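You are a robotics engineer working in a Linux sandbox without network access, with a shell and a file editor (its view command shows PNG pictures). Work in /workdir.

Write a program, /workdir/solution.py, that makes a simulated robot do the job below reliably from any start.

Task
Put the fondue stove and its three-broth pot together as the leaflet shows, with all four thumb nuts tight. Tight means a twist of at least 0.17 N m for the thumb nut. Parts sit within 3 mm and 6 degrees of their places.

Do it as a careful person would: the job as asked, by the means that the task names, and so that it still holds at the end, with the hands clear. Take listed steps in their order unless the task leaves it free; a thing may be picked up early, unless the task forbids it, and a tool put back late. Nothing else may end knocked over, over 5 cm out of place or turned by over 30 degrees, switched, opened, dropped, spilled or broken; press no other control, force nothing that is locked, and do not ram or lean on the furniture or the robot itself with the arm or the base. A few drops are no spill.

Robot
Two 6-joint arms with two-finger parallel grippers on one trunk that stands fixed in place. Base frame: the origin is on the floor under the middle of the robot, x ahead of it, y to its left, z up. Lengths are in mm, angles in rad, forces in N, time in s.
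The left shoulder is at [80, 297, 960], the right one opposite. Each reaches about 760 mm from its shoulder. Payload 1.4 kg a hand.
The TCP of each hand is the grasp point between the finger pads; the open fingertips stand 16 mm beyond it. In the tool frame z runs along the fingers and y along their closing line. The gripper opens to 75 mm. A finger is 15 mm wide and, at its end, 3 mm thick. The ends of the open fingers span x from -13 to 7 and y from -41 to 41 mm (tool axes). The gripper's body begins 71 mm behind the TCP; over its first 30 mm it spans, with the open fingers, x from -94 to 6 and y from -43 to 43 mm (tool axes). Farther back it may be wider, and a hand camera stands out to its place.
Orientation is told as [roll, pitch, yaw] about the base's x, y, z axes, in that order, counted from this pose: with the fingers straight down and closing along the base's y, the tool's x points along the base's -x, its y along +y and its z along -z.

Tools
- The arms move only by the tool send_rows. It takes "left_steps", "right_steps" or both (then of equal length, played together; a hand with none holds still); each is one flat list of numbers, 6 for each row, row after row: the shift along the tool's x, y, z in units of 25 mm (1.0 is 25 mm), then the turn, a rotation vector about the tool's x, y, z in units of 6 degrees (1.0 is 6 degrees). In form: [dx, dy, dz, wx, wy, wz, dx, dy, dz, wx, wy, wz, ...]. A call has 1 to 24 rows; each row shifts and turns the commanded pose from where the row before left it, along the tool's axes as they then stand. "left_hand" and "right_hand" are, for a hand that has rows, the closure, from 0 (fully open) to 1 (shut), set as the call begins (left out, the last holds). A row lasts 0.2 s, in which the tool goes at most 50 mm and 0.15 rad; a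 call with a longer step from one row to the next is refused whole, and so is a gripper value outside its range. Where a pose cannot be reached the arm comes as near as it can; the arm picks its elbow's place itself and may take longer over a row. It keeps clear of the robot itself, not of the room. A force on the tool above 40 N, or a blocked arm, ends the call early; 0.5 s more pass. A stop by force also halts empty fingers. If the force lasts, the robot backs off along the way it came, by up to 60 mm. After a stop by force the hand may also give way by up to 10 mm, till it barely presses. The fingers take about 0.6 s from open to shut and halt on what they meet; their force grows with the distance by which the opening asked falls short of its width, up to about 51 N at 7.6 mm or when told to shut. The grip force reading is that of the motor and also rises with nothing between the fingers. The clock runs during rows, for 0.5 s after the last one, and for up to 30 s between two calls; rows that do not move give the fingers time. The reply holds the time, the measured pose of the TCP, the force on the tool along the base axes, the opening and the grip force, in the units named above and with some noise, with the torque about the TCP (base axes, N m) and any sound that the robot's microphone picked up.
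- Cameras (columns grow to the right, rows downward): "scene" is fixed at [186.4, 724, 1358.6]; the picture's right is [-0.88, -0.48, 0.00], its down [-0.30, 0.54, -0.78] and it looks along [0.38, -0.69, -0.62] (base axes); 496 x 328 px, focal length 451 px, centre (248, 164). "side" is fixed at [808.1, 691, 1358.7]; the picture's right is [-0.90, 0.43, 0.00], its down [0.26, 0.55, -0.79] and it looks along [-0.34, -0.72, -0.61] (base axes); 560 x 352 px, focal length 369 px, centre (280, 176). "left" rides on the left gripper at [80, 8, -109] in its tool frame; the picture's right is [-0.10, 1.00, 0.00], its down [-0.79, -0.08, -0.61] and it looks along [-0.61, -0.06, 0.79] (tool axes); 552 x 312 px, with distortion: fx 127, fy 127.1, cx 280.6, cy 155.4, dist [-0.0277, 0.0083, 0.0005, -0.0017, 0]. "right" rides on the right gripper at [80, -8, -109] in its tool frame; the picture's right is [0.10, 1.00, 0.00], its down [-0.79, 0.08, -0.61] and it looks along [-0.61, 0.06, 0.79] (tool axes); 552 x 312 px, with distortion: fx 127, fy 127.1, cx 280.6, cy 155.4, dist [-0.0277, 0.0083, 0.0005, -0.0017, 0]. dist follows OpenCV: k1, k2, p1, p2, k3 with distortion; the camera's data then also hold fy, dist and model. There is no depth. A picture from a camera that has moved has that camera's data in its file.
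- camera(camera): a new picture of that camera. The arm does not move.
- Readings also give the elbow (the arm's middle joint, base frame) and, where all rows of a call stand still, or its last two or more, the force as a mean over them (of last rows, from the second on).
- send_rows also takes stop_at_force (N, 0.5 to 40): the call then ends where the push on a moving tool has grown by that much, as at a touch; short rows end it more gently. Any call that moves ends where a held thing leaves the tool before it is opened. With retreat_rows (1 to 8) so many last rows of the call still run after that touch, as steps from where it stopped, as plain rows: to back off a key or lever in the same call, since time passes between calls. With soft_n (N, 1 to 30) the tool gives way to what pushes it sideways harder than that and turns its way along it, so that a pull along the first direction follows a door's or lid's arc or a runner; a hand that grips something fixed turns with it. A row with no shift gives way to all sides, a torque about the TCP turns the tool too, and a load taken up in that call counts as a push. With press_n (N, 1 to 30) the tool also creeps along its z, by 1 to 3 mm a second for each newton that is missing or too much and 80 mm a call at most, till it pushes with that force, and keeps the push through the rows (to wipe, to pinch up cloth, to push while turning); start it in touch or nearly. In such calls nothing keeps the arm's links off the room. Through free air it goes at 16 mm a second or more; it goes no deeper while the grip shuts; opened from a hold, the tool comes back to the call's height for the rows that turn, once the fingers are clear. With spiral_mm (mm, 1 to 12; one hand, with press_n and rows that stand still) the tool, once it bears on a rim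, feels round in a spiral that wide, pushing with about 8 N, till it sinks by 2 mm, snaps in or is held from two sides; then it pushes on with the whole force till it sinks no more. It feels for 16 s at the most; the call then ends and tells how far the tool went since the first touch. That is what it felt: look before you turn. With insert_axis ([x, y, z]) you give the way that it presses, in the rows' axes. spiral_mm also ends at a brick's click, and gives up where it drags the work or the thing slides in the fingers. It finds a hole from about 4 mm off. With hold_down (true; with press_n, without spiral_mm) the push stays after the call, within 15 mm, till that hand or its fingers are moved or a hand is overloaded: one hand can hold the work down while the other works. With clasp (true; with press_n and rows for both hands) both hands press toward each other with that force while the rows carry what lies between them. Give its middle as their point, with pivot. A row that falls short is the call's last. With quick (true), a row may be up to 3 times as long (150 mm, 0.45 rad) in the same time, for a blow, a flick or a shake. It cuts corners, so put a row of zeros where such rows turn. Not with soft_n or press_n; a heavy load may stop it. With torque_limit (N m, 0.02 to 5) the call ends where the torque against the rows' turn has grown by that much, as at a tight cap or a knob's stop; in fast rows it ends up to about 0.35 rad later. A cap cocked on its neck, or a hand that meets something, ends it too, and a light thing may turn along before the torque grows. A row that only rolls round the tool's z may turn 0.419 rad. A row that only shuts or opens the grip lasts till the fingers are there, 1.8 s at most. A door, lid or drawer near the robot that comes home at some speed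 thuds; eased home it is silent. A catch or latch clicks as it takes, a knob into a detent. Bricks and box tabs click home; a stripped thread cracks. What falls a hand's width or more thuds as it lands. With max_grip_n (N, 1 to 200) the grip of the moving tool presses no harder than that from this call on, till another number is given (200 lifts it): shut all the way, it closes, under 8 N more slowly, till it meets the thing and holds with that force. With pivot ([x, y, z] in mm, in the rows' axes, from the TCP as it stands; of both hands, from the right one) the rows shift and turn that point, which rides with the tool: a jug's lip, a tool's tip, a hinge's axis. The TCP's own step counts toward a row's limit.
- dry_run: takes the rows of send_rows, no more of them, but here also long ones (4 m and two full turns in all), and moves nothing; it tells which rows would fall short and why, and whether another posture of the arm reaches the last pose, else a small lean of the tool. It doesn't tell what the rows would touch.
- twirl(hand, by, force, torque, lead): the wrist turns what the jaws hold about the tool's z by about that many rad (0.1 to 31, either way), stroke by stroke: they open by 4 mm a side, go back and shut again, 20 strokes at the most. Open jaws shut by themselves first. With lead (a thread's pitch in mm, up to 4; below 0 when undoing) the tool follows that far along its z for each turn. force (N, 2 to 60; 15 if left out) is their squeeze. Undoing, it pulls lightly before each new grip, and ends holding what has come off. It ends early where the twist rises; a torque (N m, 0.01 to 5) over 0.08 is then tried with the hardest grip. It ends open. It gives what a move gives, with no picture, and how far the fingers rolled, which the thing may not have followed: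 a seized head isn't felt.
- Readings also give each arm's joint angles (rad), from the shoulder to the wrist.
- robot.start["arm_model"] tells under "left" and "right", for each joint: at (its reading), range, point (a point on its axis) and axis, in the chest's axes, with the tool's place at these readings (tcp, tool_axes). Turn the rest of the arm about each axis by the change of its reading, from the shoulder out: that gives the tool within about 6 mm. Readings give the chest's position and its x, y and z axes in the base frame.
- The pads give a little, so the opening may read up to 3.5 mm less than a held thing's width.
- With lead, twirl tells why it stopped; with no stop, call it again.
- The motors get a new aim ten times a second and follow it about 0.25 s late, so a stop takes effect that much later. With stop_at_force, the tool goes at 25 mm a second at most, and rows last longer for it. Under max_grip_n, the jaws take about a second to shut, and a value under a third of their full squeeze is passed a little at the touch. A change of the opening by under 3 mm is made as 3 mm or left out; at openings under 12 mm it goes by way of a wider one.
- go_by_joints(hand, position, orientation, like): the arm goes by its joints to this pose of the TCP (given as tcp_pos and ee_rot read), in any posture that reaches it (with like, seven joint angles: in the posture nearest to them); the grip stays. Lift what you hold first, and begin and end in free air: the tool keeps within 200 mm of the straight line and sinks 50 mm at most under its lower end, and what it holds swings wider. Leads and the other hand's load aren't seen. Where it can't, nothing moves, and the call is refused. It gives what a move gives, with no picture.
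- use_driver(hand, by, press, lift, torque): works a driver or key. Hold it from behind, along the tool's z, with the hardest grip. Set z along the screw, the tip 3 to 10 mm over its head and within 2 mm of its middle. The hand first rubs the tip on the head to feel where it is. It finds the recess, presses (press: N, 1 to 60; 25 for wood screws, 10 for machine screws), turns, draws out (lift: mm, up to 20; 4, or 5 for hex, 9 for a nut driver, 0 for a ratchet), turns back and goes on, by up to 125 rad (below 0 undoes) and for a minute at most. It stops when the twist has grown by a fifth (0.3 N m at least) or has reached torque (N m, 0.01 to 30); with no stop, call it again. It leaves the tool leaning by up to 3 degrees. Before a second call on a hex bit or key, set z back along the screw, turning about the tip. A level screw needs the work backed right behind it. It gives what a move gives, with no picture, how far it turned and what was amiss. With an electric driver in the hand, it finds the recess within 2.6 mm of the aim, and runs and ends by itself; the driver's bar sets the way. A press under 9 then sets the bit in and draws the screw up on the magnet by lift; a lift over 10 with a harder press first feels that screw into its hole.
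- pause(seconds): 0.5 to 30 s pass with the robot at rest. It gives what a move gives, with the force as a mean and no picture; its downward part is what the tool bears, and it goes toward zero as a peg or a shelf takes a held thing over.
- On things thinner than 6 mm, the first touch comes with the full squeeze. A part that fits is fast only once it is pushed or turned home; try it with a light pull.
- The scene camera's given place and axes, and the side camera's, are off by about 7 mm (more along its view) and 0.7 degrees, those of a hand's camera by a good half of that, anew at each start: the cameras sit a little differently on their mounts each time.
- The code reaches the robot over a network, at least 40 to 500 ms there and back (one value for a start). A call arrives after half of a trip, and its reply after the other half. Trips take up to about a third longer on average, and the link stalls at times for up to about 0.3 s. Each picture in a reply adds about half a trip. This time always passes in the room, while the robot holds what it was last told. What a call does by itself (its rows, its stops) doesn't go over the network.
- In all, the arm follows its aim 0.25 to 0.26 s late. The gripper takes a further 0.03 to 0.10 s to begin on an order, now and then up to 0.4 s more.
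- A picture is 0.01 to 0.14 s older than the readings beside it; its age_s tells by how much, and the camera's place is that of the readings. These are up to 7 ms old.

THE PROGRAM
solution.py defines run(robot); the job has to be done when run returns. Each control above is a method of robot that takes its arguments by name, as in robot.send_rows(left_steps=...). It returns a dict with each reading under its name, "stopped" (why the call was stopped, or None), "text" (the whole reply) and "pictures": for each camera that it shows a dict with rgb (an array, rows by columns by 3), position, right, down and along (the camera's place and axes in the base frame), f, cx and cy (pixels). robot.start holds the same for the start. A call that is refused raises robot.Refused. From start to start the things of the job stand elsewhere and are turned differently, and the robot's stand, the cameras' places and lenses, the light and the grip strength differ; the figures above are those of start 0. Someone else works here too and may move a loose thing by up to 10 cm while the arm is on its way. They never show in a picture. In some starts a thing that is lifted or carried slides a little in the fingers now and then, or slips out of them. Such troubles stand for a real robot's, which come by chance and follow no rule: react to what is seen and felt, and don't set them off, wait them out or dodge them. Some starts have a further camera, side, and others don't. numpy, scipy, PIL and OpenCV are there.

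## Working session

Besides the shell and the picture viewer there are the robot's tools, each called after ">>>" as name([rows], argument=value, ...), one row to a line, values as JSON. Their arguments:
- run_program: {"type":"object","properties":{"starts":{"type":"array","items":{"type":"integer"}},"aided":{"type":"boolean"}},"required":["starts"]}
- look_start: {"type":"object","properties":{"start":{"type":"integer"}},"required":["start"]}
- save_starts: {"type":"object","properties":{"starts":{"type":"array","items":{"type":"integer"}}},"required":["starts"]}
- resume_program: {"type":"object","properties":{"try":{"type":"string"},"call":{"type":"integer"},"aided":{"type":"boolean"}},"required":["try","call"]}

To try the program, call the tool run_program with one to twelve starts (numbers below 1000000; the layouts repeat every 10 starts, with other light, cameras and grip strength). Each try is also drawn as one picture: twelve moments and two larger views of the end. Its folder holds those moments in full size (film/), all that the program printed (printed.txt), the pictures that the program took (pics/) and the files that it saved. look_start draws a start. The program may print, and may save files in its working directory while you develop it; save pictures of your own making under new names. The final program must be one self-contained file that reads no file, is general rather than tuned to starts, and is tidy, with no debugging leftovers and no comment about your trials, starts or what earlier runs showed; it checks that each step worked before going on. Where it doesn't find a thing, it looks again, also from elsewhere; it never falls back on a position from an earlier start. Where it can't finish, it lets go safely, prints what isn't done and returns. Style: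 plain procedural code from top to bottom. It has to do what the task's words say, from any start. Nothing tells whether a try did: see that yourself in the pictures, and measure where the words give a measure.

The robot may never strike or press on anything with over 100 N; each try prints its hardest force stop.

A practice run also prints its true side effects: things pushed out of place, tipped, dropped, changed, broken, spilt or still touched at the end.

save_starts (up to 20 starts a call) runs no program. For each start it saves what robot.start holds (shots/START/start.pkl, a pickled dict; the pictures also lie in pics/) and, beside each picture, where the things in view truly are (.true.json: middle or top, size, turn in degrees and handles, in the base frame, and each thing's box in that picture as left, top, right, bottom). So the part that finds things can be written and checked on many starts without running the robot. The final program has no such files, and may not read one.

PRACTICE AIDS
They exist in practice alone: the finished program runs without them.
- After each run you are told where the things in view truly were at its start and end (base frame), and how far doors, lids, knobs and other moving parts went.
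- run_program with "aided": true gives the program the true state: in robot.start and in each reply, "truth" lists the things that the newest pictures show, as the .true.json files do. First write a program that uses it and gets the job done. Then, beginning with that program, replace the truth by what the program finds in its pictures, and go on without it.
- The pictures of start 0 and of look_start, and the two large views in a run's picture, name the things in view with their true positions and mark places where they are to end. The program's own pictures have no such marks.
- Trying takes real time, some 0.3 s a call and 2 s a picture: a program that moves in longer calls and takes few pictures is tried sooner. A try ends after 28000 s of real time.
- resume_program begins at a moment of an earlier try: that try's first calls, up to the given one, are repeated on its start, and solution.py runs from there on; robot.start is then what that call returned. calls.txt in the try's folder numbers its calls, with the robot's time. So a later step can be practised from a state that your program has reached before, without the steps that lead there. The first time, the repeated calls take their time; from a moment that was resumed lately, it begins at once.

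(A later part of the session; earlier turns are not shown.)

```bash
cd /workdir; for d in runs/031_start13*; do echo $d $(stat -c '%y' $d/calls.txt | cut -c12-19) $(ls $d/pics | wc -l) $(wc -l < $d/calls.txt) first $(stat -c '%y' $(ls $d/pics/*.png | head -1) | cut -c12-19) last $(stat -c '%y' $(ls $d/pics/*.png | tail -1) | cut -c12-19); done; for d in runs/031_start13*; do echo == $d; cat $d/printed.txt; done; cat pv.py
```

```text
runs/031_start130 00:00:00 592 1397 first 00:00:00 last 00:00:00
runs/031_start131 00:00:00 564 1350 first 00:00:00 last 00:00:00
runs/031_start132 00:00:00 586 1529 first 00:00:00 last 00:00:00
runs/031_start133 00:00:00 688 1711 first 00:00:00 last 00:00:00
runs/031_start134 00:00:00 288 527 first 00:00:00 last 00:00:00
runs/031_start135 00:00:00 498 1144 first 00:00:00 last 00:00:00
runs/031_start136 00:00:00 584 1288 first 00:00:00 last 00:00:00
runs/031_start137 00:00:00 576 1449 first 00:00:00 last 00:00:00
runs/031_start138 00:00:00 580 1520 first 00:00:00 last 00:00:00
runs/031_start139 00:00:00 608 1256 first 00:00:00 last 00:00:00
== runs/031_start130
Trouble with the nut: the fingers don't get round a nut
Trouble with the pot: the pot is turned too far
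The stove is put together.
== runs/031_start131
Trouble with the nut: the nut was not where it had been
The stove is put together.
== runs/031_start132
Trouble with the nut: a part slipped out of the left hand
Trouble with the nut: a part slipped out of the right hand
Trouble with the nut: the nut doesn't sit in its place
Trouble with the nut: a part slipped out of the right hand
Trouble with the nut: no grip takes the nut to its place
Trouble with the nut: no grip takes the nut to its place
Trouble with the nut: no grip takes the nut to its place
Trouble with the nut: no grip takes the nut to its place
Trouble with the nut: no grip takes the nut to its place
Trouble with the nut: no grip takes the nut to its place
Trouble with the nut: no grip takes the nut to its place
Trouble with the nut: no grip takes the nut to its place
Trouble with the nut: no grip takes the nut to its place
Trouble with the nut: no grip takes the nut to its place
Trouble with the nut: no grip takes the nut to its place
Trouble with the nut: no grip takes the nut to its place
Not done: nut, pot, divider, guard
== runs/031_start133
Trouble with the nut: a part slipped out of the right hand
Trouble with the guard: the guard has moved
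The stove is put together.
== runs/031_start134
Trouble with the leg: the leg doesn't sit in its place
Trouble with the leg: no grip takes the leg to its place
Trouble with the leg: no grip takes the leg to its place
Trouble with the leg: no grip takes the leg to its place
Trouble with the leg: no grip takes the leg to its place
Trouble with the leg: no grip takes the leg to its place
Trouble with the leg: no grip takes the leg to its place
Trouble with the leg: no grip takes the leg to its place
Trouble with the leg: no grip takes the leg to its place
Trouble with the leg: no grip takes the leg to its place
Trouble with the leg: no grip takes the leg to its place
Trouble with the leg: no grip takes the leg to its place
Trouble with the leg: no grip takes the leg to its place
Trouble with the leg: no grip takes the leg to its place
Trouble with the leg: no grip takes the leg to its place
Not done: leg, ring, nut, nut, nut, nut, pot, divider, guard
== runs/031_start135
Trouble with the cup: the cup was not where it had been
Trouble with the nut: the nut doesn't sit in its place
Trouble with the nut: the grip on the nut is not right
Trouble with the nut: the grip on the nut is not right
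Trouble with the nut: the nut has moved
Trouble with the nut: no grip takes the nut to its place
Trouble with the nut: no grip takes the nut to its place
Trouble with the nut: no grip takes the nut to its place
Trouble with the nut: no grip takes the nut to its place
Trouble with the nut: no grip takes the nut to its place
Trouble with the nut: no grip takes the nut to its place
Trouble with the nut: no grip takes the nut to its place
Trouble with the nut: no grip takes the nut to its place
Trouble with the nut: no grip takes the nut to its place
Trouble with the nut: no grip takes the nut to its place
Not done: nut, pot, divider, guard
== runs/031_start136
Trouble with the nut: the fingers don't get round a nut
Trouble with the pot: stopped in row 16 (right hand): the arm was blocked (forearm on something outside); the commanded pose is now the measured one
Trouble with the divider: stopped in row 7 (right hand): the arm was blocked (forearm on something outside); the commanded pose is now the measured one
The stove is put together.
== runs/031_start137
Trouble with the nut: the fingers don't get round the nut
Trouble with the nut: the fingers don't get round the nut
The stove is put together.
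== runs/031_start138
Trouble with the nut: the nut was not where it had been
The stove is put together.
== runs/031_start139
Trouble with the pot: a part slipped out of the right hand
Trouble with the divider: a part slipped out of the right hand
Trouble with the divider: a part slipped out of the right hand
The stove is put together.
# pv.py run list a b | pv.py run scale cols crop n... : pictures of a run without log, by call number
import sys,glob,os,json,cv2,numpy as np
d=glob.glob(f'runs/{sys.argv[1]}*')[0]
C=[l.split() for l in open(d+'/calls.txt')];cams=[(int(w[0]),w[1]) for w in C if w[3]=='camera']
F=sorted((f for f in glob.glob(d+'/pics/*.png') if not os.path.basename(f).startswith('000_')),key=lambda f:int(os.path.basename(f).split('_')[0]))
assert len(F)==len(cams),(len(F),len(cams))
P={n:(t,f) for (n,t),f in zip(cams,F)}
if sys.argv[2]=='list':
    for n,(t,f) in P.items():
        if int(sys.argv[3])<=n<=int(sys.argv[4]):
            j=json.load(open(f[:-3]+'json'));side=1 if 'left' in f else -1
            A=np.array([j['right'],j['down'],j['along']]).T;M=np.array([[-.1*side,1,0],[-.79,-.08*side,-.61],[-.61,-.06*side,.79]]).T
            R=A@np.linalg.inv(M);p=np.array(j['position'])-R@[80,8*side,-109]
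            print(n,t,'LR'[side<0],p.round().astype(int),f'c{np.degrees(np.arctan2(R[1,2]-R[1,0],R[0,2]-R[0,0])):.0f} t{np.degrees(np.arccos(-R[2,2]/np.linalg.norm(R[:,2]))):.0f}',end='; ')
    print()
else:
    s,cols=float(sys.argv[2]),int(sys.argv[3]);l,t,r,b=map(int,sys.argv[4].split(','));ims=[]
    for a in sys.argv[5:]:
        n=max(k for k in P if k<=int(a));im=cv2.imread(P[n][1])[::-1,::-1][t:b,l:r]
        im=cv2.resize(im,None,fx=s,fy=s,interpolation=cv2.INTER_CUBIC);cv2.putText(im,str(n),(3,14),0,.5,(0,255,255));ims.append(im)
    h,w=ims[0].shape[:2];M=np.zeros((h*-(-len(ims)//cols),w*cols,3),np.uint8)
    for k,i in enumerate(ims): M[k//cols*h:k//cols*h+h,k%cols*w:k%cols*w+w]=i
    cv2.imwrite('v/m.png',M)
```

```bash
cd /workdir; cat src/e_track.py src/h_survey.py
```

```text
# ---------------------------------------------------------------- where things are
# One Kalman filter holds the arms' errors, the cameras' mounts and the parts. Each camera and part
# has an offset from its carrier: the room (None), an arm or the stove's base.

PLAY = np.array([1.5, 1.5, 1.5, 0.3 * DEG, 0.3 * DEG, 0.3 * DEG])
CAMERA_PLACE = np.array([80.1, 7.9, -109.3])  # of the left hand's camera, in the tool's frame
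CAMERAS = {}
PARTS = []


def doubts(across, height, lean, yaw):
    return np.array([across, across, height, lean * DEG, lean * DEG, yaw * DEG])


def enlist(item, doubt):
    size = len(WORLD["cov"])
    item["slot"] = np.arange(size, size + len(doubt))
    WORLD["cov"] = np.pad(WORLD["cov"], (0, len(doubt)))
    WORLD["items"].append(item)
    loosen(item, doubt)
    return item


def loosen(item, doubt):
    WORLD["cov"][item["slot"], item["slot"]] += np.square(doubt)


def unsettle(part, doubt, about=None):
    """Adds to the doubt of a part's pose; it is told in the axes of about, or in upright ones at the part's middle."""
    about = frame(middle_of(part)) if about is None else about
    spread = inv(adjoint(pose_of(part))) @ adjoint(about) * doubt
    WORLD["cov"][np.ix_(part["slot"], part["slot"])] += spread @ spread.T


def reset(part, pose, doubt):
    """Forgets what was known of a part; it now rests in the room at about this pose."""
    part.update(carrier=None, offset=pose, found=True, missed=0)
    WORLD["cov"][part["slot"]] = WORLD["cov"][:, part["slot"]] = 0
    unsettle(part, doubt)


def pose_of(item):
    if item is None:
        return np.eye(4)
    return tool(item) if "joints" in item else pose_of(item["carrier"]) @ item["offset"]


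def middle_of(part):
    return apply(pose_of(part), part["shape"][0]["middle"])


def motion_of(item):
    """How the item moves with each of the filter's unknowns."""
    if item is None:
        return np.zeros((6, len(WORLD["cov"])))
    motion = motion_of(item.get("carrier"))
    if "joints" in item:
        _, points, axes = forward(item, item["angles"] + item["errors"])
        motion[:, item["slot"][:6]] = np.hstack([np.cross(points, axes), axes]).T
    if "slot" in item:
        motion[:, item["slot"][-6:]] += adjoint(pose_of(item))
    return motion


def correct(step):
    for item in WORLD["items"]:
        own = step[item["slot"]]
        key = "play" if "joints" in item else "offset"
        item[key] = item[key] @ frame(own[-6:-3], rot(own[-3:]))
        if "joints" in item:
            item["errors"] = item["errors"] + own[:6]


def age_play(arm, loss=0.01):
    """What the pictures told of an arm's play holds only near where they were taken."""
    pose = forward(arm, arm["angles"])[0]
    kept = (1 - loss) * np.exp(-(norm(gap(pose, arm["seen_at"]) * LEVER) / 300) ** 2)
    arm["seen_at"] = pose
    arm["play"] = frame(kept * arm["play"][:3, 3], rot(kept * rotvec(arm["play"])))
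    WORLD["cov"][arm["slot"][6:]] *= kept
    WORLD["cov"][:, arm["slot"][6:]] *= kept
    loosen(arm, np.r_[np.zeros(6), PLAY * np.sqrt(1 - kept ** 2)])


def hand_over(item, carrier):
    """From now on the item moves with this carrier."""
    pose = pose_of(item)
    change = np.eye(len(WORLD["cov"]))
    change[item["slot"]] += inv(adjoint(pose)) @ (motion_of(item["carrier"]) - motion_of(carrier))
    WORLD["cov"] = change @ WORLD["cov"] @ change.T
    item.update(carrier=carrier, offset=inv(pose_of(carrier)) @ pose)


def believe(item, pose, doubt, seen_from=None):
    """Takes in that the item is at a pose, or appears there to a camera, within a doubt in its own axes."""
    now = pose_of(item)
    step = inv(now) @ pose
    slopes = inv(adjoint(now)) @ (motion_of(item) - motion_of(seen_from))
    gain = WORLD["cov"] @ slopes.T @ inv(slopes @ WORLD["cov"] @ slopes.T + np.diag(np.square(doubt)))
    WORLD["cov"] -= gain @ slopes @ WORLD["cov"]
    correct(gain @ np.r_[step[:3, 3], rotvec(step)])


def start_tracking(start):
    WORLD.update(cov=np.zeros((0, 0)), items=[])
    CAMERAS.clear()
    PARTS.clear()
    for arm in ARMS.values():
        arm["seen_at"] = tool(arm)
        enlist(arm, np.r_[np.full(6, 1.6 * DEG), PLAY])
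    for name, arm in ARMS.items():
        pose = make_view(start["pictures"][name])["pose"]
        mount = frame(CAMERA_PLACE * [1, SIDES[name], 1], (inv(tool(arm)) @ pose)[:3, :3])
        camera = {"carrier": arm, "offset": mount, "mount": mount, "bias": gap(pose, tool(arm) @ mount)[:3]}
        CAMERAS[name] = enlist(camera, doubts(2.7, 5.5, 0.25, 0.25))


def fingers_of(arm):
    offsets = {side: frame((0, side * arm["width"] / 2, 0)) for side in (-1, 1)}
    return [{"kind": "finger", "carrier": arm, "shape": FINGERS[side], "offset": offset, "pose": tool(arm) @ offset}
            for side, offset in offsets.items()]


def blinds_of(arm, own):
    """Rough shapes of an arm that hide what lies behind them."""
    blinds = [{"shape": HAND, "pose": tool(arm)}]
    if own:
        return blinds
    blinds += [{"shape": FINGER_BLINDS[side], "pose": finger["pose"]} for side, finger in zip((-1, 1), fingers_of(arm))]
    joints = forward(arm, arm["angles"] + arm["errors"])[1]
    for start, end in zip(joints[:-1], joints[1:]):
        axis = unit(end - start)
        side = unit(np.cross(axis, [0.3, 0.9, 0.1]))
        link = lathe([(0, -45), (52, -45), (52, norm(end - start) + 45), (0, norm(end - start) + 45)], ["blind"] * 3)
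        blinds.append({"shape": [link], "pose": frame(start, np.column_stack([side, np.cross(axis, side), axis]))})
    return blinds


def take_view(name):
    """Takes a picture with a hand's camera. Its place, less a steady bias, is a fresh reading of the arm."""
    camera, arm = CAMERAS[name], ARMS[name]
    view = make_view(WORLD["robot"].camera(camera=name)["pictures"][name])
    hand = view["pose"] @ inv(camera["mount"])
    camera["bias"] += 0.12 * (gap(hand, forward(arm, arm["angles"])[0])[:3] - camera["bias"])
    view["angles"] = arm["angles"] = inverse(arm, shifted(hand, -camera["bias"]), arm["angles"])[0]
    age_play(arm)
    view.update(camera=camera, pose=pose_of(camera), fingers=fingers_of(arm),
                blinds=[blind for other in ARMS.values() for blind in blinds_of(other, other is arm)])
    return view


def move_view(view, pose):
    """Gives a view a better camera pose; what hides things from it goes along."""
    for blind in view["blinds"]:
        blind["pose"] = pose @ inv(view["pose"]) @ blind["pose"]
    for finger in view["fingers"]:
        finger["pose"] = pose @ inv(view["camera"]["offset"]) @ finger["offset"]
    view["pose"] = pose


def scene_for(view):
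    """The parts whose places are known, with their poses brought up to date, and the camera's own fingers."""
    parts = [part for part in PARTS if part["found"]]
    for part in parts:
        part["pose"] = pose_of(part)
    return parts + view["fingers"]


def evidence(edges, misses, weights):
    """The normal equations that a thing's edges give for its motion; a common shift or swelling counts little."""
    slopes = np.column_stack([edges["slope"], np.cross(edges["world"], edges["slope"]),
                              edges["normal"], edges["outward"], misses])
    sums = slopes.T @ (slopes * weights[:, None])
    bias = np.diag([0.12, 0.12, 0.25]) ** 2
    sums -= sums[:, 6:9] @ inv(sums[6:9, 6:9] + inv(bias)) @ sums[6:9]
    return sums[:6, :6], sums[:6, 9]


def digest(view, reaches=(5, 4, 3, 2, 2)):
    """Fits all that is known to the edges in a picture. Notes for each part how much of it showed as expected."""
    size = len(WORLD["cov"])
    total = np.zeros(size)
    for reach in reaches:
        things = scene_for(view)
        edges = expected_edges(view, things, range(len(things)))
        misses, weights = match_edges(view, edges, reach)
        robust = weights / (1 + (misses / (0.25 * reach)) ** 2) / 0.8 ** 2
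        matrix, vector, camera = np.zeros((size, size)), np.zeros(size), motion_of(view["camera"])
        for k, thing in enumerate(things):
            own = edges["thing"] == k
            worth = edges["worth"][own]
            thing["shown"] = worth.sum()
            hits = (weights[own] > 0.3 * worth) & (abs(misses[own]) < 1)
            thing["support"] = (worth * hits).sum() / max(worth.sum(), 1e-9)
            if own.sum() > 5 and (reach > 2 or thing["support"] > 0.35):
                square, line = evidence({key: value[own] for key, value in edges.items()}, misses[own], robust[own])
                motion = motion_of(thing) - camera
                matrix += motion.T @ square @ motion
                vector += motion.T @ line
        cov = np.linalg.solve(np.eye(size) + WORLD["cov"] @ matrix, WORLD["cov"])
        step = cov @ (vector + matrix @ total) - total
        correct(step)
        total += step
        move_view(view, pose_of(view["camera"]))
    WORLD["cov"] = (cov + cov.T) / 2

# ---------------------------------------------------------------- looking about

# Where the left and the right hand look from: x, y, z, course and tilt in degrees.
STATIONS = [((390, 220, 1000, -15, 25), (390, -260, 1000, 15, 25)),
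            ((430, 330, 930, 5, 22), (430, -100, 930, 10, 22)),
            ((560, 240, 930, -5, 32), (560, -290, 930, -10, 32)),
            ((430, 80, 930, -15, 22), (380, -320, 930, -20, 18)),
            ((290, 270, 940, 0, 5), (290, -130, 940, 10, 5))]
PLAINEST_FIRST = [("base", "pot", "ring"), ("tin", "cover", "cup", "leg"),
                  ("dish", "guard", "snuffer", "nut", "divider")]
WIDE = (7, 6, 5, 4, 3, 2, 2)


def look(name, reaches=(5, 4, 3, 2, 2)):
    view = take_view(name)
    digest(view, reaches)
    for part in known_parts():
        if part["shown"] > 12 and norm(middle_of(part) - view["pose"][:3, 3]) > 130:
            part["missed"] = (part["missed"] + (part["support"] < 0.15)) * (part["support"] < 0.4)
    return view


def missing(*kinds):
    return [part for part in named(*(kinds or KINDS)) if not part["found"]]


def survey():
    """Finds all the parts, and learns meanwhile how the arms' readings err."""
    for kind, facts in KINDS.items():
        for _ in range(facts["count"]):
            part = {"kind": kind, "shape": SHAPES[kind], "carrier": None, "offset": np.eye(4),
                    "found": False, "seat": None}
            PARTS.append(enlist(part, np.zeros(6)))
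    views = []
    for places in STATIONS:
        glide({name: [station(*place)] for name, place in zip(SIDES, places)})
        for name in SIDES:
            view = take_view(name)
            if not views:
                find(named("ring", "tin", "cover", "leg", "base"), [view], "sure", 60)
            elif len(views) == 1:
                align(view)
            digest(view, WIDE)
            views.append(view)
        if len(views) == 2:
            find(missing("base", "pot", "cup"), recall(views), "sure", 8)
    for kinds in PLAINEST_FIRST:
        find(named(*kinds), recall(views))
    points = np.concatenate([apply(pose_of(part), SKINS[part["kind"]]) for part in known_parts()])
    WORLD.update(patch=(points.min(0), points.max(0)), hull=ConvexHull(points[:, :2]).equations)
    note("survey", " ".join(f"{p['kind'][:3]}{p['score'] * 100:.0f}" for p in PARTS))


def absent(part):
    """Whether the last picture should have shown a part and didn't."""
    return part["shown"] > 4 and part["support"] < 0.3


def shows(part, view):
    """Whether a view shows a part where it is believed to be, and in its own colours."""
    prepare(view)
    return not absent(part) and rate(view, part["shape"], pose_of(part), np.zeros((1, 3)))[0][0] > 0.3


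def memo():
    return WORLD["cov"].copy(), [dict(item) for item in WORLD["items"]]


def fits_better(part, view, earlier, wanted):
    """Whether a part shows as well as wanted at the pose just given to it; if not, all is set back as it was."""
    digest(view, (3, 2, 2))
    note("  regain", part["kind"], f"{least:.2f} {part['support']:.2f}")
    if part["support"] >= wanted:
        return True
    WORLD["cov"] = earlier[0]
    for item, before in zip(WORLD["items"], earlier[1]):
        item.update(before)
    move_view(view, pose_of(view["camera"]))
    return False


def regain(part, view, doubt, pivot=None, fair=0.7):
    """Where a part fits a view less than fairly, tries whether it has moved by more than its edges can be followed."""
    if not part["found"] or part["shown"] < 4 or part["support"] > fair:
        return
    earlier, dice = memo(), np.random.default_rng(0)
    pivot = frame(middle_of(part)) if pivot is None else pivot
    for scale in (1, 0.5, 0.25):
        things = scene_for(view)
        edges = expected_edges(view, things, [k for k, thing in enumerate(things) if thing is part], 4)
        moves = nudged(pivot, dice.normal(size=(1500, 6)) * doubt * scale) @ inv(pivot)
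        points = edges["world"][:, None, None] @ np.swapaxes(moves[:, :3, :3], 1, 2)
        strength = edge_strength(view, edges, project(view, points[:, :, 0] + moves[:, :3, 3]), 1 + scale)
        best = moves[(edges["worth"] @ np.clip(strength, 0, 0.25)).argmax()]
        part["offset"] = inv(pose_of(part["carrier"])) @ best @ pose_of(part)
    unsettle(part, doubt / 2, pivot)
    fits_better(part, view, earlier, part["support"] + 0.12)


def follow_handles(pot, view):
    """Tries whether the pot has turned by more than the edges of its handles can be followed."""
    prepare(view)
    turns = [upright(0, 0, 0, yaw) for yaw in yaws_of(60, 2)]
    scores = [rate(view, pot["shape"][1:], pose_of(pot) @ turn, np.zeros((1, 3)))[0][0] for turn in turns]
    note("  handles", 2 * np.argmax(scores) - 30, f"{max(scores):.2f} {scores[len(turns) // 2]:.2f}")
    if max(scores) > 1.4 * scores[len(turns) // 2] + 0.03:
        pot["offset"] = pot["offset"] @ turns[np.argmax(scores)]
        unsettle(pot, doubts(0, 0, 0, 2))
        digest(view, (3, 2, 2))


def turns_out_otherwise(nut, view):
    """From afar, a nut on its rim looks much like one that lies flat. Tells whether a close view shows the other."""
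    if on_stove(nut) or nut["support"] > 0.85:
        return False
    earlier, place, rest = memo(), middle_of(nut)[:2], (STANDING, 0) if lying(nut) else (LYING["nut"], 180)
    nut["found"] = False
    prepare(view)
    reset(nut, next(seek(nut, [view], place - 16, place + 16, *rest))[1], doubts(3, 0.02, 0.01, 6))
    return fits_better(nut, view, earlier, max(0.75, nut["support"] + 0.08))


def shows_other_end(tin, view):
    """A fallen tin has one outline from both ends, but its paste is paler than its rim. Turns it round if need be."""
    pose, brightness = pose_of(tin), np.log(view["tones"][..., 0] + 8)
    top = (view["pose"][:3, 3] - middle_of(tin)) @ pose[:3, 2] > 0
    circles = [project(view, apply(pose, radius * heading(COURSES) + 38 * top * UP)) for radius in (17, 23)]
    face, rim = (ndimage.map_coordinates(brightness, pixels.T[::-1], order=1, mode="nearest") for pixels in circles)
    mistaken = top != (np.median(face - rim + 0.6 * (face - np.percentile(brightness, 75))) > -0.32)
    if mistaken:
        reset(tin, pose @ frame(38 * UP, rot((np.pi, 0, 0))), doubts(2, 0.1, 0.1, 3))
    return mistaken


def find_near(part, views):
    """Seeks a part on the table round the place where it was."""
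    place = middle_of(part)[:2]
    find([part], views, "sure", patch=(place - 140, place + 140), fallen=True)
    note("  find near", part["kind"], f"{part['score']:.2f}", middle_of(part)[:2] - place, f"lean {lean_of(pose_of(part)) / DEG:.0f}")
    if part["found"]:
        digest(views[-1])
        part["found"] = not (part["carrier"] and absent(part))


def go_aside(arm, place, side):
    """Takes a hand to where its camera sees a place from above and from one side."""
    away = (place - arm["points"][0]) * [1, 1, 0]
    course = bearing(away) + side * 25 * DEG
    tallest = max(apply(pose_of(part), SKINS[part["kind"]])[:, 2].max() for part in known_parts())
    spot = arm["points"][0] + unit(away) * np.clip(norm(away), 380, 630) - 70 * heading(course)
    poses = frame(np.r_[spot[:2], tallest + 55], aimed(course, TILTS))
    travel(arm, best_of(poses, strain(arm, poses) + 3 * TILTS), 75)


def look_for(part, arm, *views):
    """Seeks a part round the place where it was, in the given views and in two more."""
    place, views, part["found"] = middle_of(part), list(views), False
    for side in (1, -1):
        go_aside(arm, place, side)
        views.append(look(arm["name"], WIDE))
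    find_near(part, views)


def review():
    """Follows up the loose parts that have failed to show in several pictures."""
    for part in known_parts(PARTS[0]):
        if not part["carrier"] and part["missed"] > 2:
            note("  review", part["kind"], middle_of(part))
            look_for(part, min(ARMS.values(), key=lambda arm: norm(middle_of(part) - arm["points"][0])))


def search():
    """Looks all over the table for the parts whose places aren't known."""
    views = []
    for places in STATIONS:
        for name, place in zip(SIDES, places):
            if missing():
                travel(ARMS[name], station(*place), 75)
                views.append(look(name, WIDE))
        if missing():
            parts = missing()
            find(parts, recall(views), "likely" if places is STATIONS[-1] else "sure", fallen=True)
            note("  search", [(part["kind"], round(part["score"], 2), middle_of(part).round().tolist()) for part in parts])
```

```bash
cd /workdir; cat src/g_plan.py
```

```text
# ---------------------------------------------------------------- planning

COURSES = np.arange(36) * 10 * DEG
TILTS = np.arange(0, 71, 5) * DEG


def skin(shape):
    """Points all over a shape."""
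    points = []
    for solid in shape:
        points += [np.linspace(a, b, int(norm(b - a) / 5) + 2) for a, b in solid.get("edges", ())]
        for a, b in zip(solid.get("profile", ())[:-1], solid.get("profile", ())[1:]):
            for radius, z in np.linspace(a, b, int(norm(b - a) / 10) + 2):
                angles = np.linspace(0, 2 * np.pi, int(1.2 * radius) + 5, endpoint=False)
                points.append(solid["at"] + UP * z + radius * heading(angles))
    return np.unique(np.concatenate(points).round(1), axis=0)


SKINS = {kind: skin(shape) for kind, shape in SHAPES.items()}


def hand_blocks(arm, opening, load=None):
    """The convex solids of a hand, and of the part that it holds, in the tool's frame."""
    blocks = [block(solid["corners"] + (0, side * opening / 2, 0), "blind")
              for side in (-1, 1) for solid in FINGERS[side]]
    blocks += HAND + HAND_CAMERA[SIDES[arm["name"]]]
    if load:
        points = apply(load["offset"], SKINS[load["kind"]])
        ways = np.array(np.meshgrid(*[(-1, 0, 1)] * 3)).reshape(3, -1).T @ load["offset"][:3, :3].T
        blocks.append(block(points[np.unique((points @ ways.T).argmax(0))], "blind"))
    return blocks


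def clearances(poses, blocks, things, far=25.0):
    """How near the blocks come, at each of the poses, to each of the things; far at the most."""
    result = np.full((len(poses), len(things)), far)
    corners = np.concatenate([solid["corners"] for solid in blocks])
    low, high = corners.min(0) - far, corners.max(0) + far
    floor = (poses[:, 2, :3] @ corners.T).min(1) + poses[:, 2, 3] - far
    for k, thing in enumerate(things):
        points = apply(pose_of(thing), SKINS[thing["kind"]])
        near = np.flatnonzero((floor < points[:, 2].max()) & (norm(poses[:, :2, 3] - points[:, :2].mean(0)) < 330))
        local = ((points - poses[near, None, :3, 3]) @ poses[near, :3, :3]).astype(np.float32)
        rows, columns = np.nonzero(np.all((local > low) & (local < high), -1) & (points[:, 2] > floor[near, None]))
        local = local[rows, columns].T
        apart = np.min([(solid["planes"][:, :3] @ local + solid["planes"][:, 3:]).max(0) for solid in blocks], 0)
        np.minimum.at(result[:, k], near[rows], apart)
    return result


def strain(arm, poses):
    """The cost of the arm's posture for each of the poses: it grows near full stretch and near the joints' stops."""
    cost = np.full(poses.shape[:-2], np.inf)
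    near = norm(poses[..., :3, 3] - 240 * poses[..., :3, 2] - arm["points"][1]) < 620
    if near.any():
        angles, miss = solve(arm, poses[near])
        _, points, axes = forward(arm, angles)
        upper, fore = (np.cross(points[:, k + 1] - points[:, k], axes[:, 1]) for k in (1, 2))
        slack = norm(upper) + norm(fore) - norm(upper + fore)
        room = np.minimum(angles - arm["range"][0], arm["range"][1] - angles).min(1) / DEG
        possible = (miss < 0.3) & (slack > 6) & (room > 3)
        cost[near] = np.where(possible, 12 * np.exp(-slack / 16) + 3 * np.exp(-room / 8), np.inf)
    return cost


def headroom(points):
    """How far points lie above the table or, where they are over it, above the base's plate."""
    on_base = apply(inv(pose_of(PARTS[0])), points)
    return points[..., 2] - TABLE - 18 * (np.abs(on_base[..., :2]).max(-1) < 87.5)


def trespass(poses, blocks):
    """The cost of coming near the ground or the robot's stand, or of reaching beyond the parts' patch."""
    places, axes = poses[:, None, :3, 3], np.swapaxes(poses[:, :3, :3], 1, 2)
    tips, hand = (places + np.concatenate([solid["corners"] for solid in solids]) @ axes
                  for solids in (blocks[0:4:3], blocks[2:6:3] + blocks[6:10]))
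    low, high = WORLD["patch"]
    beyond = np.max([3 * (low[1] + 15 - hand[..., 1]), hand[..., 1] - high[1] - 40, hand[..., 0] - high[0]], (0, 2))
    height, off_stand = headroom(hand).min(1), np.maximum(hand[..., 0] - 190, hand[..., 2] - 970).min(1) > 0
    clear = (height > 8) & (headroom(tips).min(1) > 0.3) & off_stand
    return np.where(clear, 0.03 * np.maximum(beyond, 0) + 3 * np.exp(-height / 8), np.inf)


def room_needed(thing, own):
    """Small parts that stand loose are given a wide berth; the part in question and the stove need less."""
    return -1.0 if thing is own else 0.0 if on_stove(thing) else 7.0 if thing["kind"] == "leg" else 3.0


def on_stove(part):
    return part["kind"] == "base" or part["carrier"] is PARTS[0]


def pose_costs(arm, poses, opening, things, own, descent):
    """What it costs to come down so far to each of the poses; infinite where the hand would touch something."""
    cost = np.maximum(strain(arm, poses), strain(arm, shifted(poses, UP * descent)))
    blocks, possible = hand_blocks(arm, opening), np.isfinite(cost)
    apart = np.min([clearances(shifted(poses[possible], UP * z), blocks, things) for z in (0, 18, 40)], 0)
    spare = apart - [room_needed(thing, own) for thing in things]
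    weights = np.array([2 if thing is own else 4 for thing in things])
    crowding = np.where(spare > 0, weights * np.exp(-np.abs(spare) / 4), np.inf).sum(1)
    cost[possible] += trespass(poses[possible], blocks) + crowding
    return cost


def grips_of(grip, tilts=TILTS):
    """The ways to hold a part, as TCP poses in its frame: by course, tilt and side."""
    course, tilt, side = np.meshgrid(COURSES, tilts, [-1, 1] if "wall" in grip else [0], indexing="ij")
    bite = 16 - min((grip["top"] - grip["low"]) / 2, 14)
    place = np.stack([-bite * np.sin(tilt) - np.cos(tilt), side * grip.get("wall", 0),
                      grip["low"] + 16 * np.cos(tilt) + 7 * np.abs(np.sin(tilt))], -1)
    return frame(axes=rot(np.multiply.outer(course, UP))) @ frame(place, aimed(0, tilt))


def hooks_of(edge, top):
    """The TCP's poses round a point on the table, with the shut fingertips just behind an edge so far beyond it.

    A hand that lies flat reaches farthest; rolled, it keeps its camera off the table."""
    course, tilt, roll = np.meshgrid(COURSES, TILTS, np.radians([0, -55, 55]), indexing="ij")
    slope = np.tan(tilt + np.abs(roll) / 7)
    depth = np.clip(10 / (slope + 0.1), 3, 7)
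    tip = np.stack([edge + 5 + depth * slope, 0 * tilt, top - depth], -1)
    corner = np.stack([0 * roll + 7, -3.8 * np.sign(roll), 0 * roll + 16], -1)
    hand = frame(tip, aimed(0, tilt) @ rot(np.multiply.outer(roll, UP))) @ frame(-corner)
    return frame(axes=rot(np.multiply.outer(course, UP))) @ hand


HOLDS = {kind: grips_of(grip) for kind, grip in GRIPS.items()}

# For parts that have fallen over: the holds that can stand them up, the ends that may come on top,
# and the angles by which the jaws may shut aslant.
RIGHTINGS = {
    "tin": dict(holds=grips_of(dict(low=22, top=33),
                               np.radians([-115, -90, -65, -45, -40, -35, 45, 50, 55, 65, 90, 115])),
                ends=[np.eye(4)], slants=[0]),
    "leg": dict(holds=grips_of(dict(low=52, top=63),
                               np.radians([-80, -70, -60, -50, -40, -30, 30, 40, 50, 55, 60, 65])),
                ends=[np.eye(4), frame((0, 0, 80), rot((np.pi, 0, 0)))], slants=np.radians([0, -20, 20, -40, 40])),
}


def lying(part):
    return part["kind"] in LYING and abs(pose_of(part)[2, 2]) < 0.6


def upside_down(part):
    """Both faces of a nut look alike, but its thread starts at one only: the wrong way up, it slides down its rod."""
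    slid_down = norm(np.abs(part["offset"][:3, 3]) - (67, 67, NUT_DOWN - 2)) < 5.2
    return part["kind"] == "nut" and on_stove(part) and slid_down


def known_parts(*but):
    return [part for part in PARTS if part["found"] and not any(part is other for other in but)]


def repetition(poses):
    """The cost of poses that are like those already tried for this step."""
    steps = [poses - tried for tried in WORLD["tried"]]
    return sum(2 * np.exp(-(norm(step[..., :3, 3]) / 25) ** 2 - (norm(step[..., :3, 2]) / 0.25) ** 2) for step in steps)


def pick_costs(part, holds, opening=None):
    """By arm, the cost of each way to take hold of a part where it is."""
    poses = pose_of(part) @ holds
    extra = 0.6 * (160 * DEG - lean_of(poses)) ** 2 + repetition(poses)
    if part["kind"] == "pot" and not opening:
        extra[np.abs(holds[..., 1, 3]) < 30] = np.inf  # a finger that meets a handle turns the pot
    return {name: pose_costs(arm, poses, opening or GRIPS[part["kind"]]["opening"], known_parts(), part, 45) + extra
            for name, arm in ARMS.items()}


def place_costs(part, holds, goal, descent):
    """By arm, the cost of each way to hold a part at a goal."""
    return {name: pose_costs(arm, goal @ holds, GRIPS[part["kind"]]["opening"], known_parts(part), part, descent)
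            for name, arm in ARMS.items()}


def least(costs):
    return min(cost.min() for cost in costs.values())


def cheapest(plans):
    return min(plans, key=lambda plan: plan["cost"], default={"cost": np.inf})


def best_of(poses, cost):
    return poses[np.unravel_index(cost.argmin(), cost.shape)]


def best_transfer(part, holds, picks, places, goal, period):
    """The cheapest grip that serves at both ends; the goal may be turned by any multiple of the period."""
    plans = []
    for name, place in places.items():
        for turn in range(0, len(COURSES), max(period // 10, 1)):
            cost = picks[name] + np.roll(place, -turn, 0)
            plans.append({"cost": cost.min(), "move": "park", "part": part, "arm": ARMS[name],
                          "grip": best_of(holds, cost), "goal": goal @ upright(0, 0, 0, COURSES[turn])})
    return cheapest(plans)


def resampled(track, marks, wanted):
    return np.stack([np.interp(wanted, marks, angles) for angles in track.T], 1)


def paced(arm, track, pace):
    """The same track of joint angles in steps of at most so many mm."""
    poses = tool(arm, track)
    steps = gap(poses[1:], poses[:-1])
    marks = np.r_[0, np.cumsum(np.maximum(norm(steps[:, :3]), 280 * norm(steps[:, 3:])) + 1e-6)]
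    return resampled(track, marks, np.linspace(0, marks[-1], int(marks[-1] / pace) + 2)[1:])


def hazards(arm, poses):
    """What it costs a hand to pass through each of the poses.

    A part is best carried low, over the bare table and away from its edges, where a fall does the least harm."""
    part, margin = arm["load"], 6.5 if arm["load"] else 4
    blocks = hand_blocks(arm, max(arm["width"], arm["opening"]), part)
    spare = clearances(poses, blocks, known_parts(part), 6.25 * margin).min(1)
    cost = 0.1 * np.minimum(strain(arm, poses), 10) + np.minimum(trespass(poses, blocks), 500) / 30
    if part:
        places = (poses @ part["offset"])[:, :3, 3]
        height = (poses[:, 2, :3] @ blocks[-1]["corners"].T).min(1) + poses[:, 2, 3] - TABLE
        cost += 0.0012 * np.maximum(height, 0) + 0.004 * np.maximum(outside(places) + reach_of(part), 0)
        cost += 0.12 * np.exp(-np.maximum(room_round(places, part) - reach_of(part), 0) / 20)
        spare = np.minimum(spare, 1.2 * height)
    return cost + 5 * (np.exp(-spare / margin) - np.exp(-6.25))


def low_way(arm, start, goal):
    """The cheapest chain of poses through a grid that spreads to both sides of the straight way, and up."""
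    climb = (goal - start)[2, 3]
    steps = int(round(climb / 20))
    line = np.concatenate([[start], between([start, shifted(goal, -climb * UP)], 20)])
    levels = range(min(steps, 0), max(steps, 0) + 7)
    cells = np.stack(np.meshgrid(range(len(line)), range(-7, 8), levels), -1).reshape(-1, 3)
    aside = heading(bearing((goal - start)[:3, 3]) + 90 * DEG)
    poses = shifted(line[cells[:, 0]], 20 * (cells[:, 1:2] * aside + cells[:, 2:] * UP))
    cost, pairs = 0.03 + hazards(arm, poses), cKDTree(cells).query_pairs(1.8, output_type="ndarray").T
    tolls = norm(cells[pairs[0]] - cells[pairs[1]]) * cost[pairs].mean(0)
    graph = sparse.csr_matrix((tolls, tuple(pairs)), (len(cells),) * 2)
    first, last = (norm(cells - cell).argmin() for cell in ((0, 0, 0), (len(line) - 1, 0, steps)))
    onward, chain = sparse.csgraph.dijkstra(graph, False, last, True)[1], [first]
    while chain[-1] != last:
        chain.append(onward[chain[-1]])
    poses = np.concatenate([poses[chain[:-1]], [goal]])
    poses[1:-1, :3, 3] = (poses[:-2] + 2 * poses[1:-1] + poses[2:])[:, :3, 3] / 4
    return list(poses)


def high_way(arm, start, goal, lift, pull):
    """Up, over and down again; the high part is drawn toward the shoulder by pull."""
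    top = max(start[2, 3], goal[2, 3]) + lift
    ends = [[pose, shifted(pose, UP * min(top - pose[2, 3], 90 - pull / 2)),
             shifted(pose, UP * (top - pose[2, 3]) + pull * heading(bearing(arm["points"][0] - pose[:3, 3])))]
            for pose in (start, goal)]
    return ends[0] + ends[1][::-1]


def route(arm, goal):
    """A track of joint angles to the goal, as clear of the parts as can be; what is out of reach is cut short."""
    start, last, best = tool(arm), solve(arm, goal)[0], (np.inf, None)
    ways = [(0, low_way(arm, start, shifted(goal, 12 * UP)) + [goal])] if arm["load"] else []
    ways += [(0.004 * (lift + pull), high_way(arm, start, goal, lift, pull))
             for lift in (0, 30, 60, 100, 150, 200) for pull in (0, 50, 110)]
    for cost, way in ways:
        if cost < best[0]:
            track, miss = solve(arm, between(way, 15), arm["angles"])
            track = np.vstack([arm["angles"], track[miss < 1], last])
            cost += hazards(arm, tool(arm, paced(arm, track, 15))).sum() + 0.1 * np.sum(miss >= 1)
            best = min(best, (cost, track), key=lambda pair: pair[0])
    return paced(arm, best[1], 20 if arm["load"] else 30)


def room_round(places, *but):
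    """How far places on the table are from the nearest part."""
    return cKDTree(np.concatenate([apply(pose_of(other), SKINS[other["kind"]])[:, :2]
                                   for other in known_parts(*but)])).query(places[:, :2])[0]


def outside(places):
    """How far places lie outside the patch where the parts lay; nothing is known of what stands there."""
    return (places[:, :2] @ WORLD["hull"][:, :2].T + WORLD["hull"][:, 2]).max(1)


def free_spots(part, reach, cost_of):
    """A few places on the table with so much room round them, well apart and the cheapest first."""
    spots = lattice(*WORLD["patch"], 10)[:, :2]
    spots = spots[outside(spots) < -0.7 * reach]
    room = room_round(spots, part) - reach
    costs = np.where(room > 8, cost_of(spots) + 3 * np.exp(-room / 30), np.inf)
    chosen = []
    while len(chosen) < 8 and np.isfinite(costs.min()):
        chosen.append(spots[costs.argmin()])
        costs[norm(spots - chosen[-1]) < 55] = np.inf
    return [np.r_[spot, 0] for spot in chosen]


def reach_of(part):
    return norm(SKINS[part["kind"]][:, :2]).max()


def stretch_cost(spots, costs, easy=400):
    """A rough cost for getting at spots with the arm that has the best of the given costs."""
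    arm = ARMS[min(costs, key=lambda name: costs[name].min())]
    return ((norm(spots - arm["points"][0, :2]) - easy) / 150) ** 2


def best_relay(part, picks, places, goal):
    """The cheapest way to set a part down at a spot from which another grip takes it on to its goal.

    A nut may also rest on the ring: up there a hand can lie flatter than on the table, and so reaches farther."""
    holds, period, plans = HOLDS[part["kind"]], KINDS[part["kind"]]["period"], []
    spots = free_spots(part, reach_of(part), lambda spots: stretch_cost(spots, picks) + stretch_cost(spots, places))
    if part["kind"] == "nut":
        spots += list(apply(pose_of(named("ring")[0]), 66.5 * heading(COURSES[::9])) * [1, 1, 0] + NUT_DOWN * UP)
    for spot in spots:
        there = place_costs(part, holds, shifted(STANDING, spot), 45)
        for turn in range(period // 10 or 1):
            turned = {name: np.roll(cost, -turn, 0) for name, cost in there.items()}
            plans.append(best_transfer(part, holds, picks, turned, upright(*spot, COURSES[turn]) @ STANDING, period))
            onward = best_transfer(part, holds, turned, places, goal, period)
            plans[-1]["cost"] += onward["cost"] + 1 + 2 * (spot[2] > 0)
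    return cheapest(plans)


def due_seat():
    return next((seat for seat in WORLD["seats"] if not seat["done"]), WORLD["seats"][-1])


def place_of(seat):
    """The pose that a seat asks of its part; in a stack, as near to the stove's axis as the part below allows."""
    pose = pose_of(PARTS[0]) @ seat["offset"]
    if seat["on"] != "base":
        pose[:2, 3] += 0.7 * (pose_of(named(seat["on"])[0]) - pose)[:2, 3]
    return pose


def best_hook(part):
    """The cheapest way to hook the fingertips into a hollow part, or behind a fallen leg, and pull it nearer."""
    facts, pulls = GRIPS[part["kind"]], -45 * heading(COURSES)
    hooks = hooks_of(2, facts["width"]) if lying(part) else hooks_of(facts["width"] / 2 - facts["wall"], facts["top"])
    hooks = inv(pose_of(part)) @ upright(*middle_of(part)[:2], TABLE) @ hooks
    room = np.min([room_round(middle_of(part) + share * pulls, part) for share in (0.5, 1)], 0)
    room -= KINDS[part["kind"]]["foot"] + 15 * lying(part)
    plans = []
    for name, cost in pick_costs(part, hooks, 3).items():
        nearer = pulls @ heading(bearing(ARMS[name]["points"][0] - middle_of(part)))
        cost = cost + np.where((room > 8) & (nearer > 25), 10 - nearer / 10, np.inf)[:, None, None] + [0, 2, 2]
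        grip = best_of(hooks, cost)
        press = -5 * UP * (lean_of(pose_of(part) @ grip) < 123 * DEG)
        plans.append({"cost": cost.min(), "move": "shove", "part": part, "arm": ARMS[name], "grip": grip,
                      "path": [press, press + 1.1 * pulls[cost.min((1, 2)).argmin()]]})
    return cheapest(plans)


def pushes(part, tip, path, extra):
    """The cheapest plan for each arm to set the shut fingertips at a point beside a part and take them along a path."""
    poses = frame(tip, aimed(COURSES[:, None], TILTS)) @ frame((-4, 0, -16))
    grips, ends = inv(pose_of(part)) @ poses, shifted(poses, path[-1] - path[0])
    for name, cost in pick_costs(part, grips, 3).items():
        cost = cost + pose_costs(ARMS[name], ends, 3, known_parts(part), part, 40) + extra
        yield {"cost": cost.min(), "move": "shove", "part": part, "arm": ARMS[name],
               "grip": best_of(grips, cost), "path": path}


def best_toppling(nut):
    """The cheapest way to push over a nut that stands on its rim, best so that its lower face comes on top."""
    plans = []
    for side in (1, -1):
        way = side * heading(bearing(pose_of(nut)[:3, 2]))
        extra = 3 * (1 - side) + 30 * np.exp(-room_round(middle_of(nut) + 25 * way[None], nut)[0] / 8)
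        plans += pushes(nut, middle_of(nut) - 19 * way + 5 * UP, [0 * UP, 30 * way + 4 * UP], extra)
    return cheapest(plans)


def best_sweep(leg):
    """The cheapest way to roll or slide a fallen leg to where the fingers have more room beside it, or nearer."""
    course, lengths, plans = bearing(pose_of(leg)[:3, 2]), np.arange(0, 65, 5), []
    line = middle_of(leg) + np.outer([-30, 0, 30], heading(course))
    for quarter, way in enumerate(heading(course + COURSES[::9])):
        places = line + np.multiply.outer(lengths, way)[:, None]
        room = room_round(places.reshape(-1, 3), leg).reshape(-1, 3).min(1)
        reach = np.min([norm(places[:, 1, :2] - arm["points"][0, :2]) for arm in ARMS.values()], 0)
        worth = np.minimum(room, 45) - 0.4 * np.maximum(reach, 420) - np.maximum(outside(places[:, 1]), -20)
        gains = (worth - worth[0]) * (np.minimum.accumulate(room) > min(room[0], 14) - 2)
        tips = line - 16 * way if quarter % 2 else [line[1] - 47 * way]
        path = [-11 * UP, (5 + lengths[gains.argmax()]) * way - 11 * UP]
        for tip in tips if gains.max() > 6 else ():
            plans += pushes(leg, tip + 11 * UP, path, 10 - gains.max() / 4)
    return cheapest(plans)


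def best_laying(nut):
    """The cheapest way to take a nut off its rod and stand it on its rim, with room to push it over."""
    holds = HOLDS["nut"]
    picks, plans = pick_costs(nut, holds), []
    for spot in free_spots(nut, 35, lambda spots: stretch_cost(spots, picks, 360)):
        for goal in (upright(*spot, yaw) @ LYING["nut"] for yaw in COURSES[::3]):
            places = {name: cost + 20 * np.abs((goal @ holds)[..., 2, 1])
                      for name, cost in place_costs(nut, holds, goal, 45).items()}
            plans.append(best_transfer(nut, holds, picks, places, goal, 0))
    return cheapest(plans)


def swung(part, grips, slant):
    """A part's pose after jaws that shut aslant have turned it about the place where they hold it."""
    pivots = frame((pose_of(part) @ grips)[..., :3, 3])
    return pivots @ upright(0, 0, 0, slant) @ inv(pivots) @ pose_of(part)


def best_righting(part):
    """The cheapest way to stand a fallen part up; failing that, to lay it where and how that can be done."""
    kind, ways = part["kind"], []
    holds = RIGHTINGS[kind]["holds"]
    for end in RIGHTINGS[kind]["ends"]:
        for slant in RIGHTINGS[kind]["slants"]:
            grips = inv(pose_of(part)) @ swung(part, end @ holds, slant) @ end @ holds
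            costs = pick_costs(part, grips, GRIPS[kind]["opening"] + 40 * abs(slant))
            ways.append(({name: cost + 6 * abs(slant) for name, cost in costs.items()}, {"end": end, "slant": slant}))
    picks = min((costs for costs, _ in ways), key=least)
    free = free_spots(part, reach_of(part) + 3, lambda spots: stretch_cost(spots, picks, 520))
    stands = [shifted(STANDING, spot) for spot in free]
    stands = [(place_costs(part, holds, goal, 45), goal) for goal in stands]
    plans = [{**best_transfer(part, holds, costs, *stand, 0), **way} for costs, way in ways for stand in stands]
    if cheapest(plans)["cost"] <= 12:
        return cheapest(plans)
    for spot in free_spots(part, 42, lambda spots: stretch_cost(spots, picks, 330))[:4]:
        goals = [upright(*spot, yaw) @ LYING[kind] for yaw in COURSES[::3]]
        there = [place_costs(part, holds, goal, 45) for goal in goals]
        onward = [cheapest(best_transfer(part, holds, costs, *stand, 0) for stand in stands)["cost"] for costs in there]
        for k, goal in enumerate(goals):
            plan = cheapest({**best_transfer(part, holds, costs, there[k], goal, 360), **way} for costs, way in ways)
            plans.append({**plan, "cost": plan["cost"] + min(onward[k], onward[k - 6 * (kind == "leg")]) + 3})
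    return cheapest(plans)


def best_move(parts, seat):
    """The cheapest next move of a part toward a seat: straight there, by way of the table or nearer on a hook."""
    if lying(parts[0]):
        plan = cheapest(map(best_righting if seat["kind"] in RIGHTINGS else best_toppling, parts))
        if plan["cost"] > 25 and seat["kind"] == "leg":
            plan = cheapest([plan, *map(best_hook, parts), *map(best_sweep, parts)])
        return plan
    if upside_down(parts[0]):
        return best_laying(parts[0])
    kind, goal = seat["kind"], place_of(seat)
    places = {name: cost + strain(ARMS[name], goal @ HOLDS[kind])
              for name, cost in place_costs(parts[0], HOLDS[kind], goal, seat["entry"] + 18).items()}
    picks = [pick_costs(part, HOLDS[kind]) for part in parts]
    plan = cheapest({**best_transfer(part, HOLDS[kind], costs, places, goal, KINDS[kind]["period"]), "move": "fit"}
                    for part, costs in zip(parts, picks))
    costs, part = min(zip(picks, parts), key=lambda pair: least(pair[0]))
    if plan["cost"] > 8 and np.isfinite(least(costs)):
        plan = cheapest([plan, best_relay(part, costs, places, goal)])
    if least(costs) > 8 and "wall" in GRIPS[kind] and not on_stove(part):
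        plan = cheapest([plan, best_hook(part)])
    return plan


def best_clearing(parts, seat, largest):
    """The cheapest way to take away a part, with a foot of at most that radius, that hinders the next move."""
    hindrances = []
    for other in known_parts(*parts):
        if not on_stove(other) and not lying(other) and KINDS[other["kind"]]["foot"] <= largest:
            other["found"] = False
            hindrances.append((best_move(parts, seat), other))
            other["found"] = True
    plans = []
    for freed, other in sorted(hindrances, key=lambda pair: pair[0]["cost"])[:2]:
        if not np.isfinite(freed["cost"]):
            break
        holds, offset = HOLDS[other["kind"]], other["offset"]
        picks = pick_costs(other, holds)
        busy = [middle_of(other), middle_of(freed["part"]), freed.get("goal", offset)[:3, 3]]
        for spot in free_spots(other, reach_of(other), lambda spots: stretch_cost(spots, picks)
                               + sum(20 * np.exp(-norm(spots - place[:2]) / 60) for place in busy))[:4]:
            goal = other["offset"] = shifted(STANDING, spot)
            plans.append(best_transfer(other, holds, picks, place_costs(other, holds, goal, 45), goal, 0))
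            plans[-1]["cost"] = 0.5 * plans[-1]["cost"] + best_move(parts, seat)["cost"]
            other["offset"] = offset
    return cheapest(plans)


def best_parking(arm):
    """The pose on the table in which a hand can most easily leave what it holds."""
    part = arm["load"]
    spots = free_spots(part, reach_of(part), lambda spots: ((norm(spots - arm["points"][0, :2]) - 450) / 150) ** 2)
    goals = np.array([part["came_from"]] + [upright(*spot, yaw) @ STANDING for spot in spots for yaw in COURSES])
    cost = pose_costs(arm, goals @ inv(part["offset"]), GRIPS[part["kind"]]["opening"], known_parts(part), part, 45)
    return goals[(cost + 2 * (np.arange(len(goals)) > 0)).argmin()]


def turning_pose(nut):
    """The pose at which the fingers take a nut on its rod, however far down it is."""
    return shifted(pose_of(nut), UP * (NUT_DOWN + 2.5 - nut["offset"][2, 3]))


def best_strokes(nut):
    """The arm, the first grip and the angle of the strokes that turn a nut on its rod farthest for the least cost."""
    plans, poses = [], turning_pose(nut) @ HOLDS["nut"]
    for name, cost in place_costs(nut, HOLDS["nut"], turning_pose(nut), 33).items():
        room = clearances(poses.reshape(-1, 4, 4), HAND + HAND_CAMERA[SIDES[name]], known_parts()).min(1)
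        cost = cost + 15 * np.maximum(7 - room, 0).reshape(cost.shape)
        for count in range(3, 14):
            along = np.array([np.roll(cost, k, 0) for k in range(count)])
            total = (along.mean(0) + along.max(0)) / 2 + 35 / count + 3 * TILTS[:, None] ** 4 + repetition(poses) / 2
            plans.append({"cost": total.min(), "arm": ARMS[name], "span": COURSES[count - 1],
                          "grip": best_of(HOLDS["nut"], total)})
    return cheapest(plans)


# ---------------------------------------------------------------- getting about

# Where the hands wait: x, y, z, course and tilt in degrees.
HOMES = {"left": (270, 420, 1020, 15, 12), "right": (290, -320, 1020, 0, 12)}


def station(x, y, z, course, tilt):
    return frame((x, y, z), aimed(course * DEG, tilt * DEG))


def lead(arm, goal, opening=None):
    """Takes a hand to a pose in free air."""
    for _ in range(3):
        follow({arm["name"]: route(arm, goal)}, opening=opening)
        if norm(gap(goal, tool(arm)) * LEVER) < 40:
            return
    check(False, f"the {arm['name']} hand falls short")


def send_home(arm):
    home = station(*HOMES[arm["name"]])
    if norm(gap(home, tool(arm)) * LEVER) > 40:
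        lead(arm, home)


def travel(arm, goal, opening=None):
    """Takes a hand to a pose in free air; the other hand goes out of its way first, unless it grips something."""
    for other in ARMS.values():
        if other is not arm and other["opening"] > 0:
            send_home(other)
    lead(arm, goal, opening)


def rise(arm, height):
    """Lifts a hand straight up, as far as it can follow."""
    poses = shifted(tool(arm), np.outer(np.linspace(height, 0, 8), UP))
    glide({arm["name"]: [poses[np.argmax(solve(arm, poses, arm["angles"])[1] < 1)]]}, pace=12)
```

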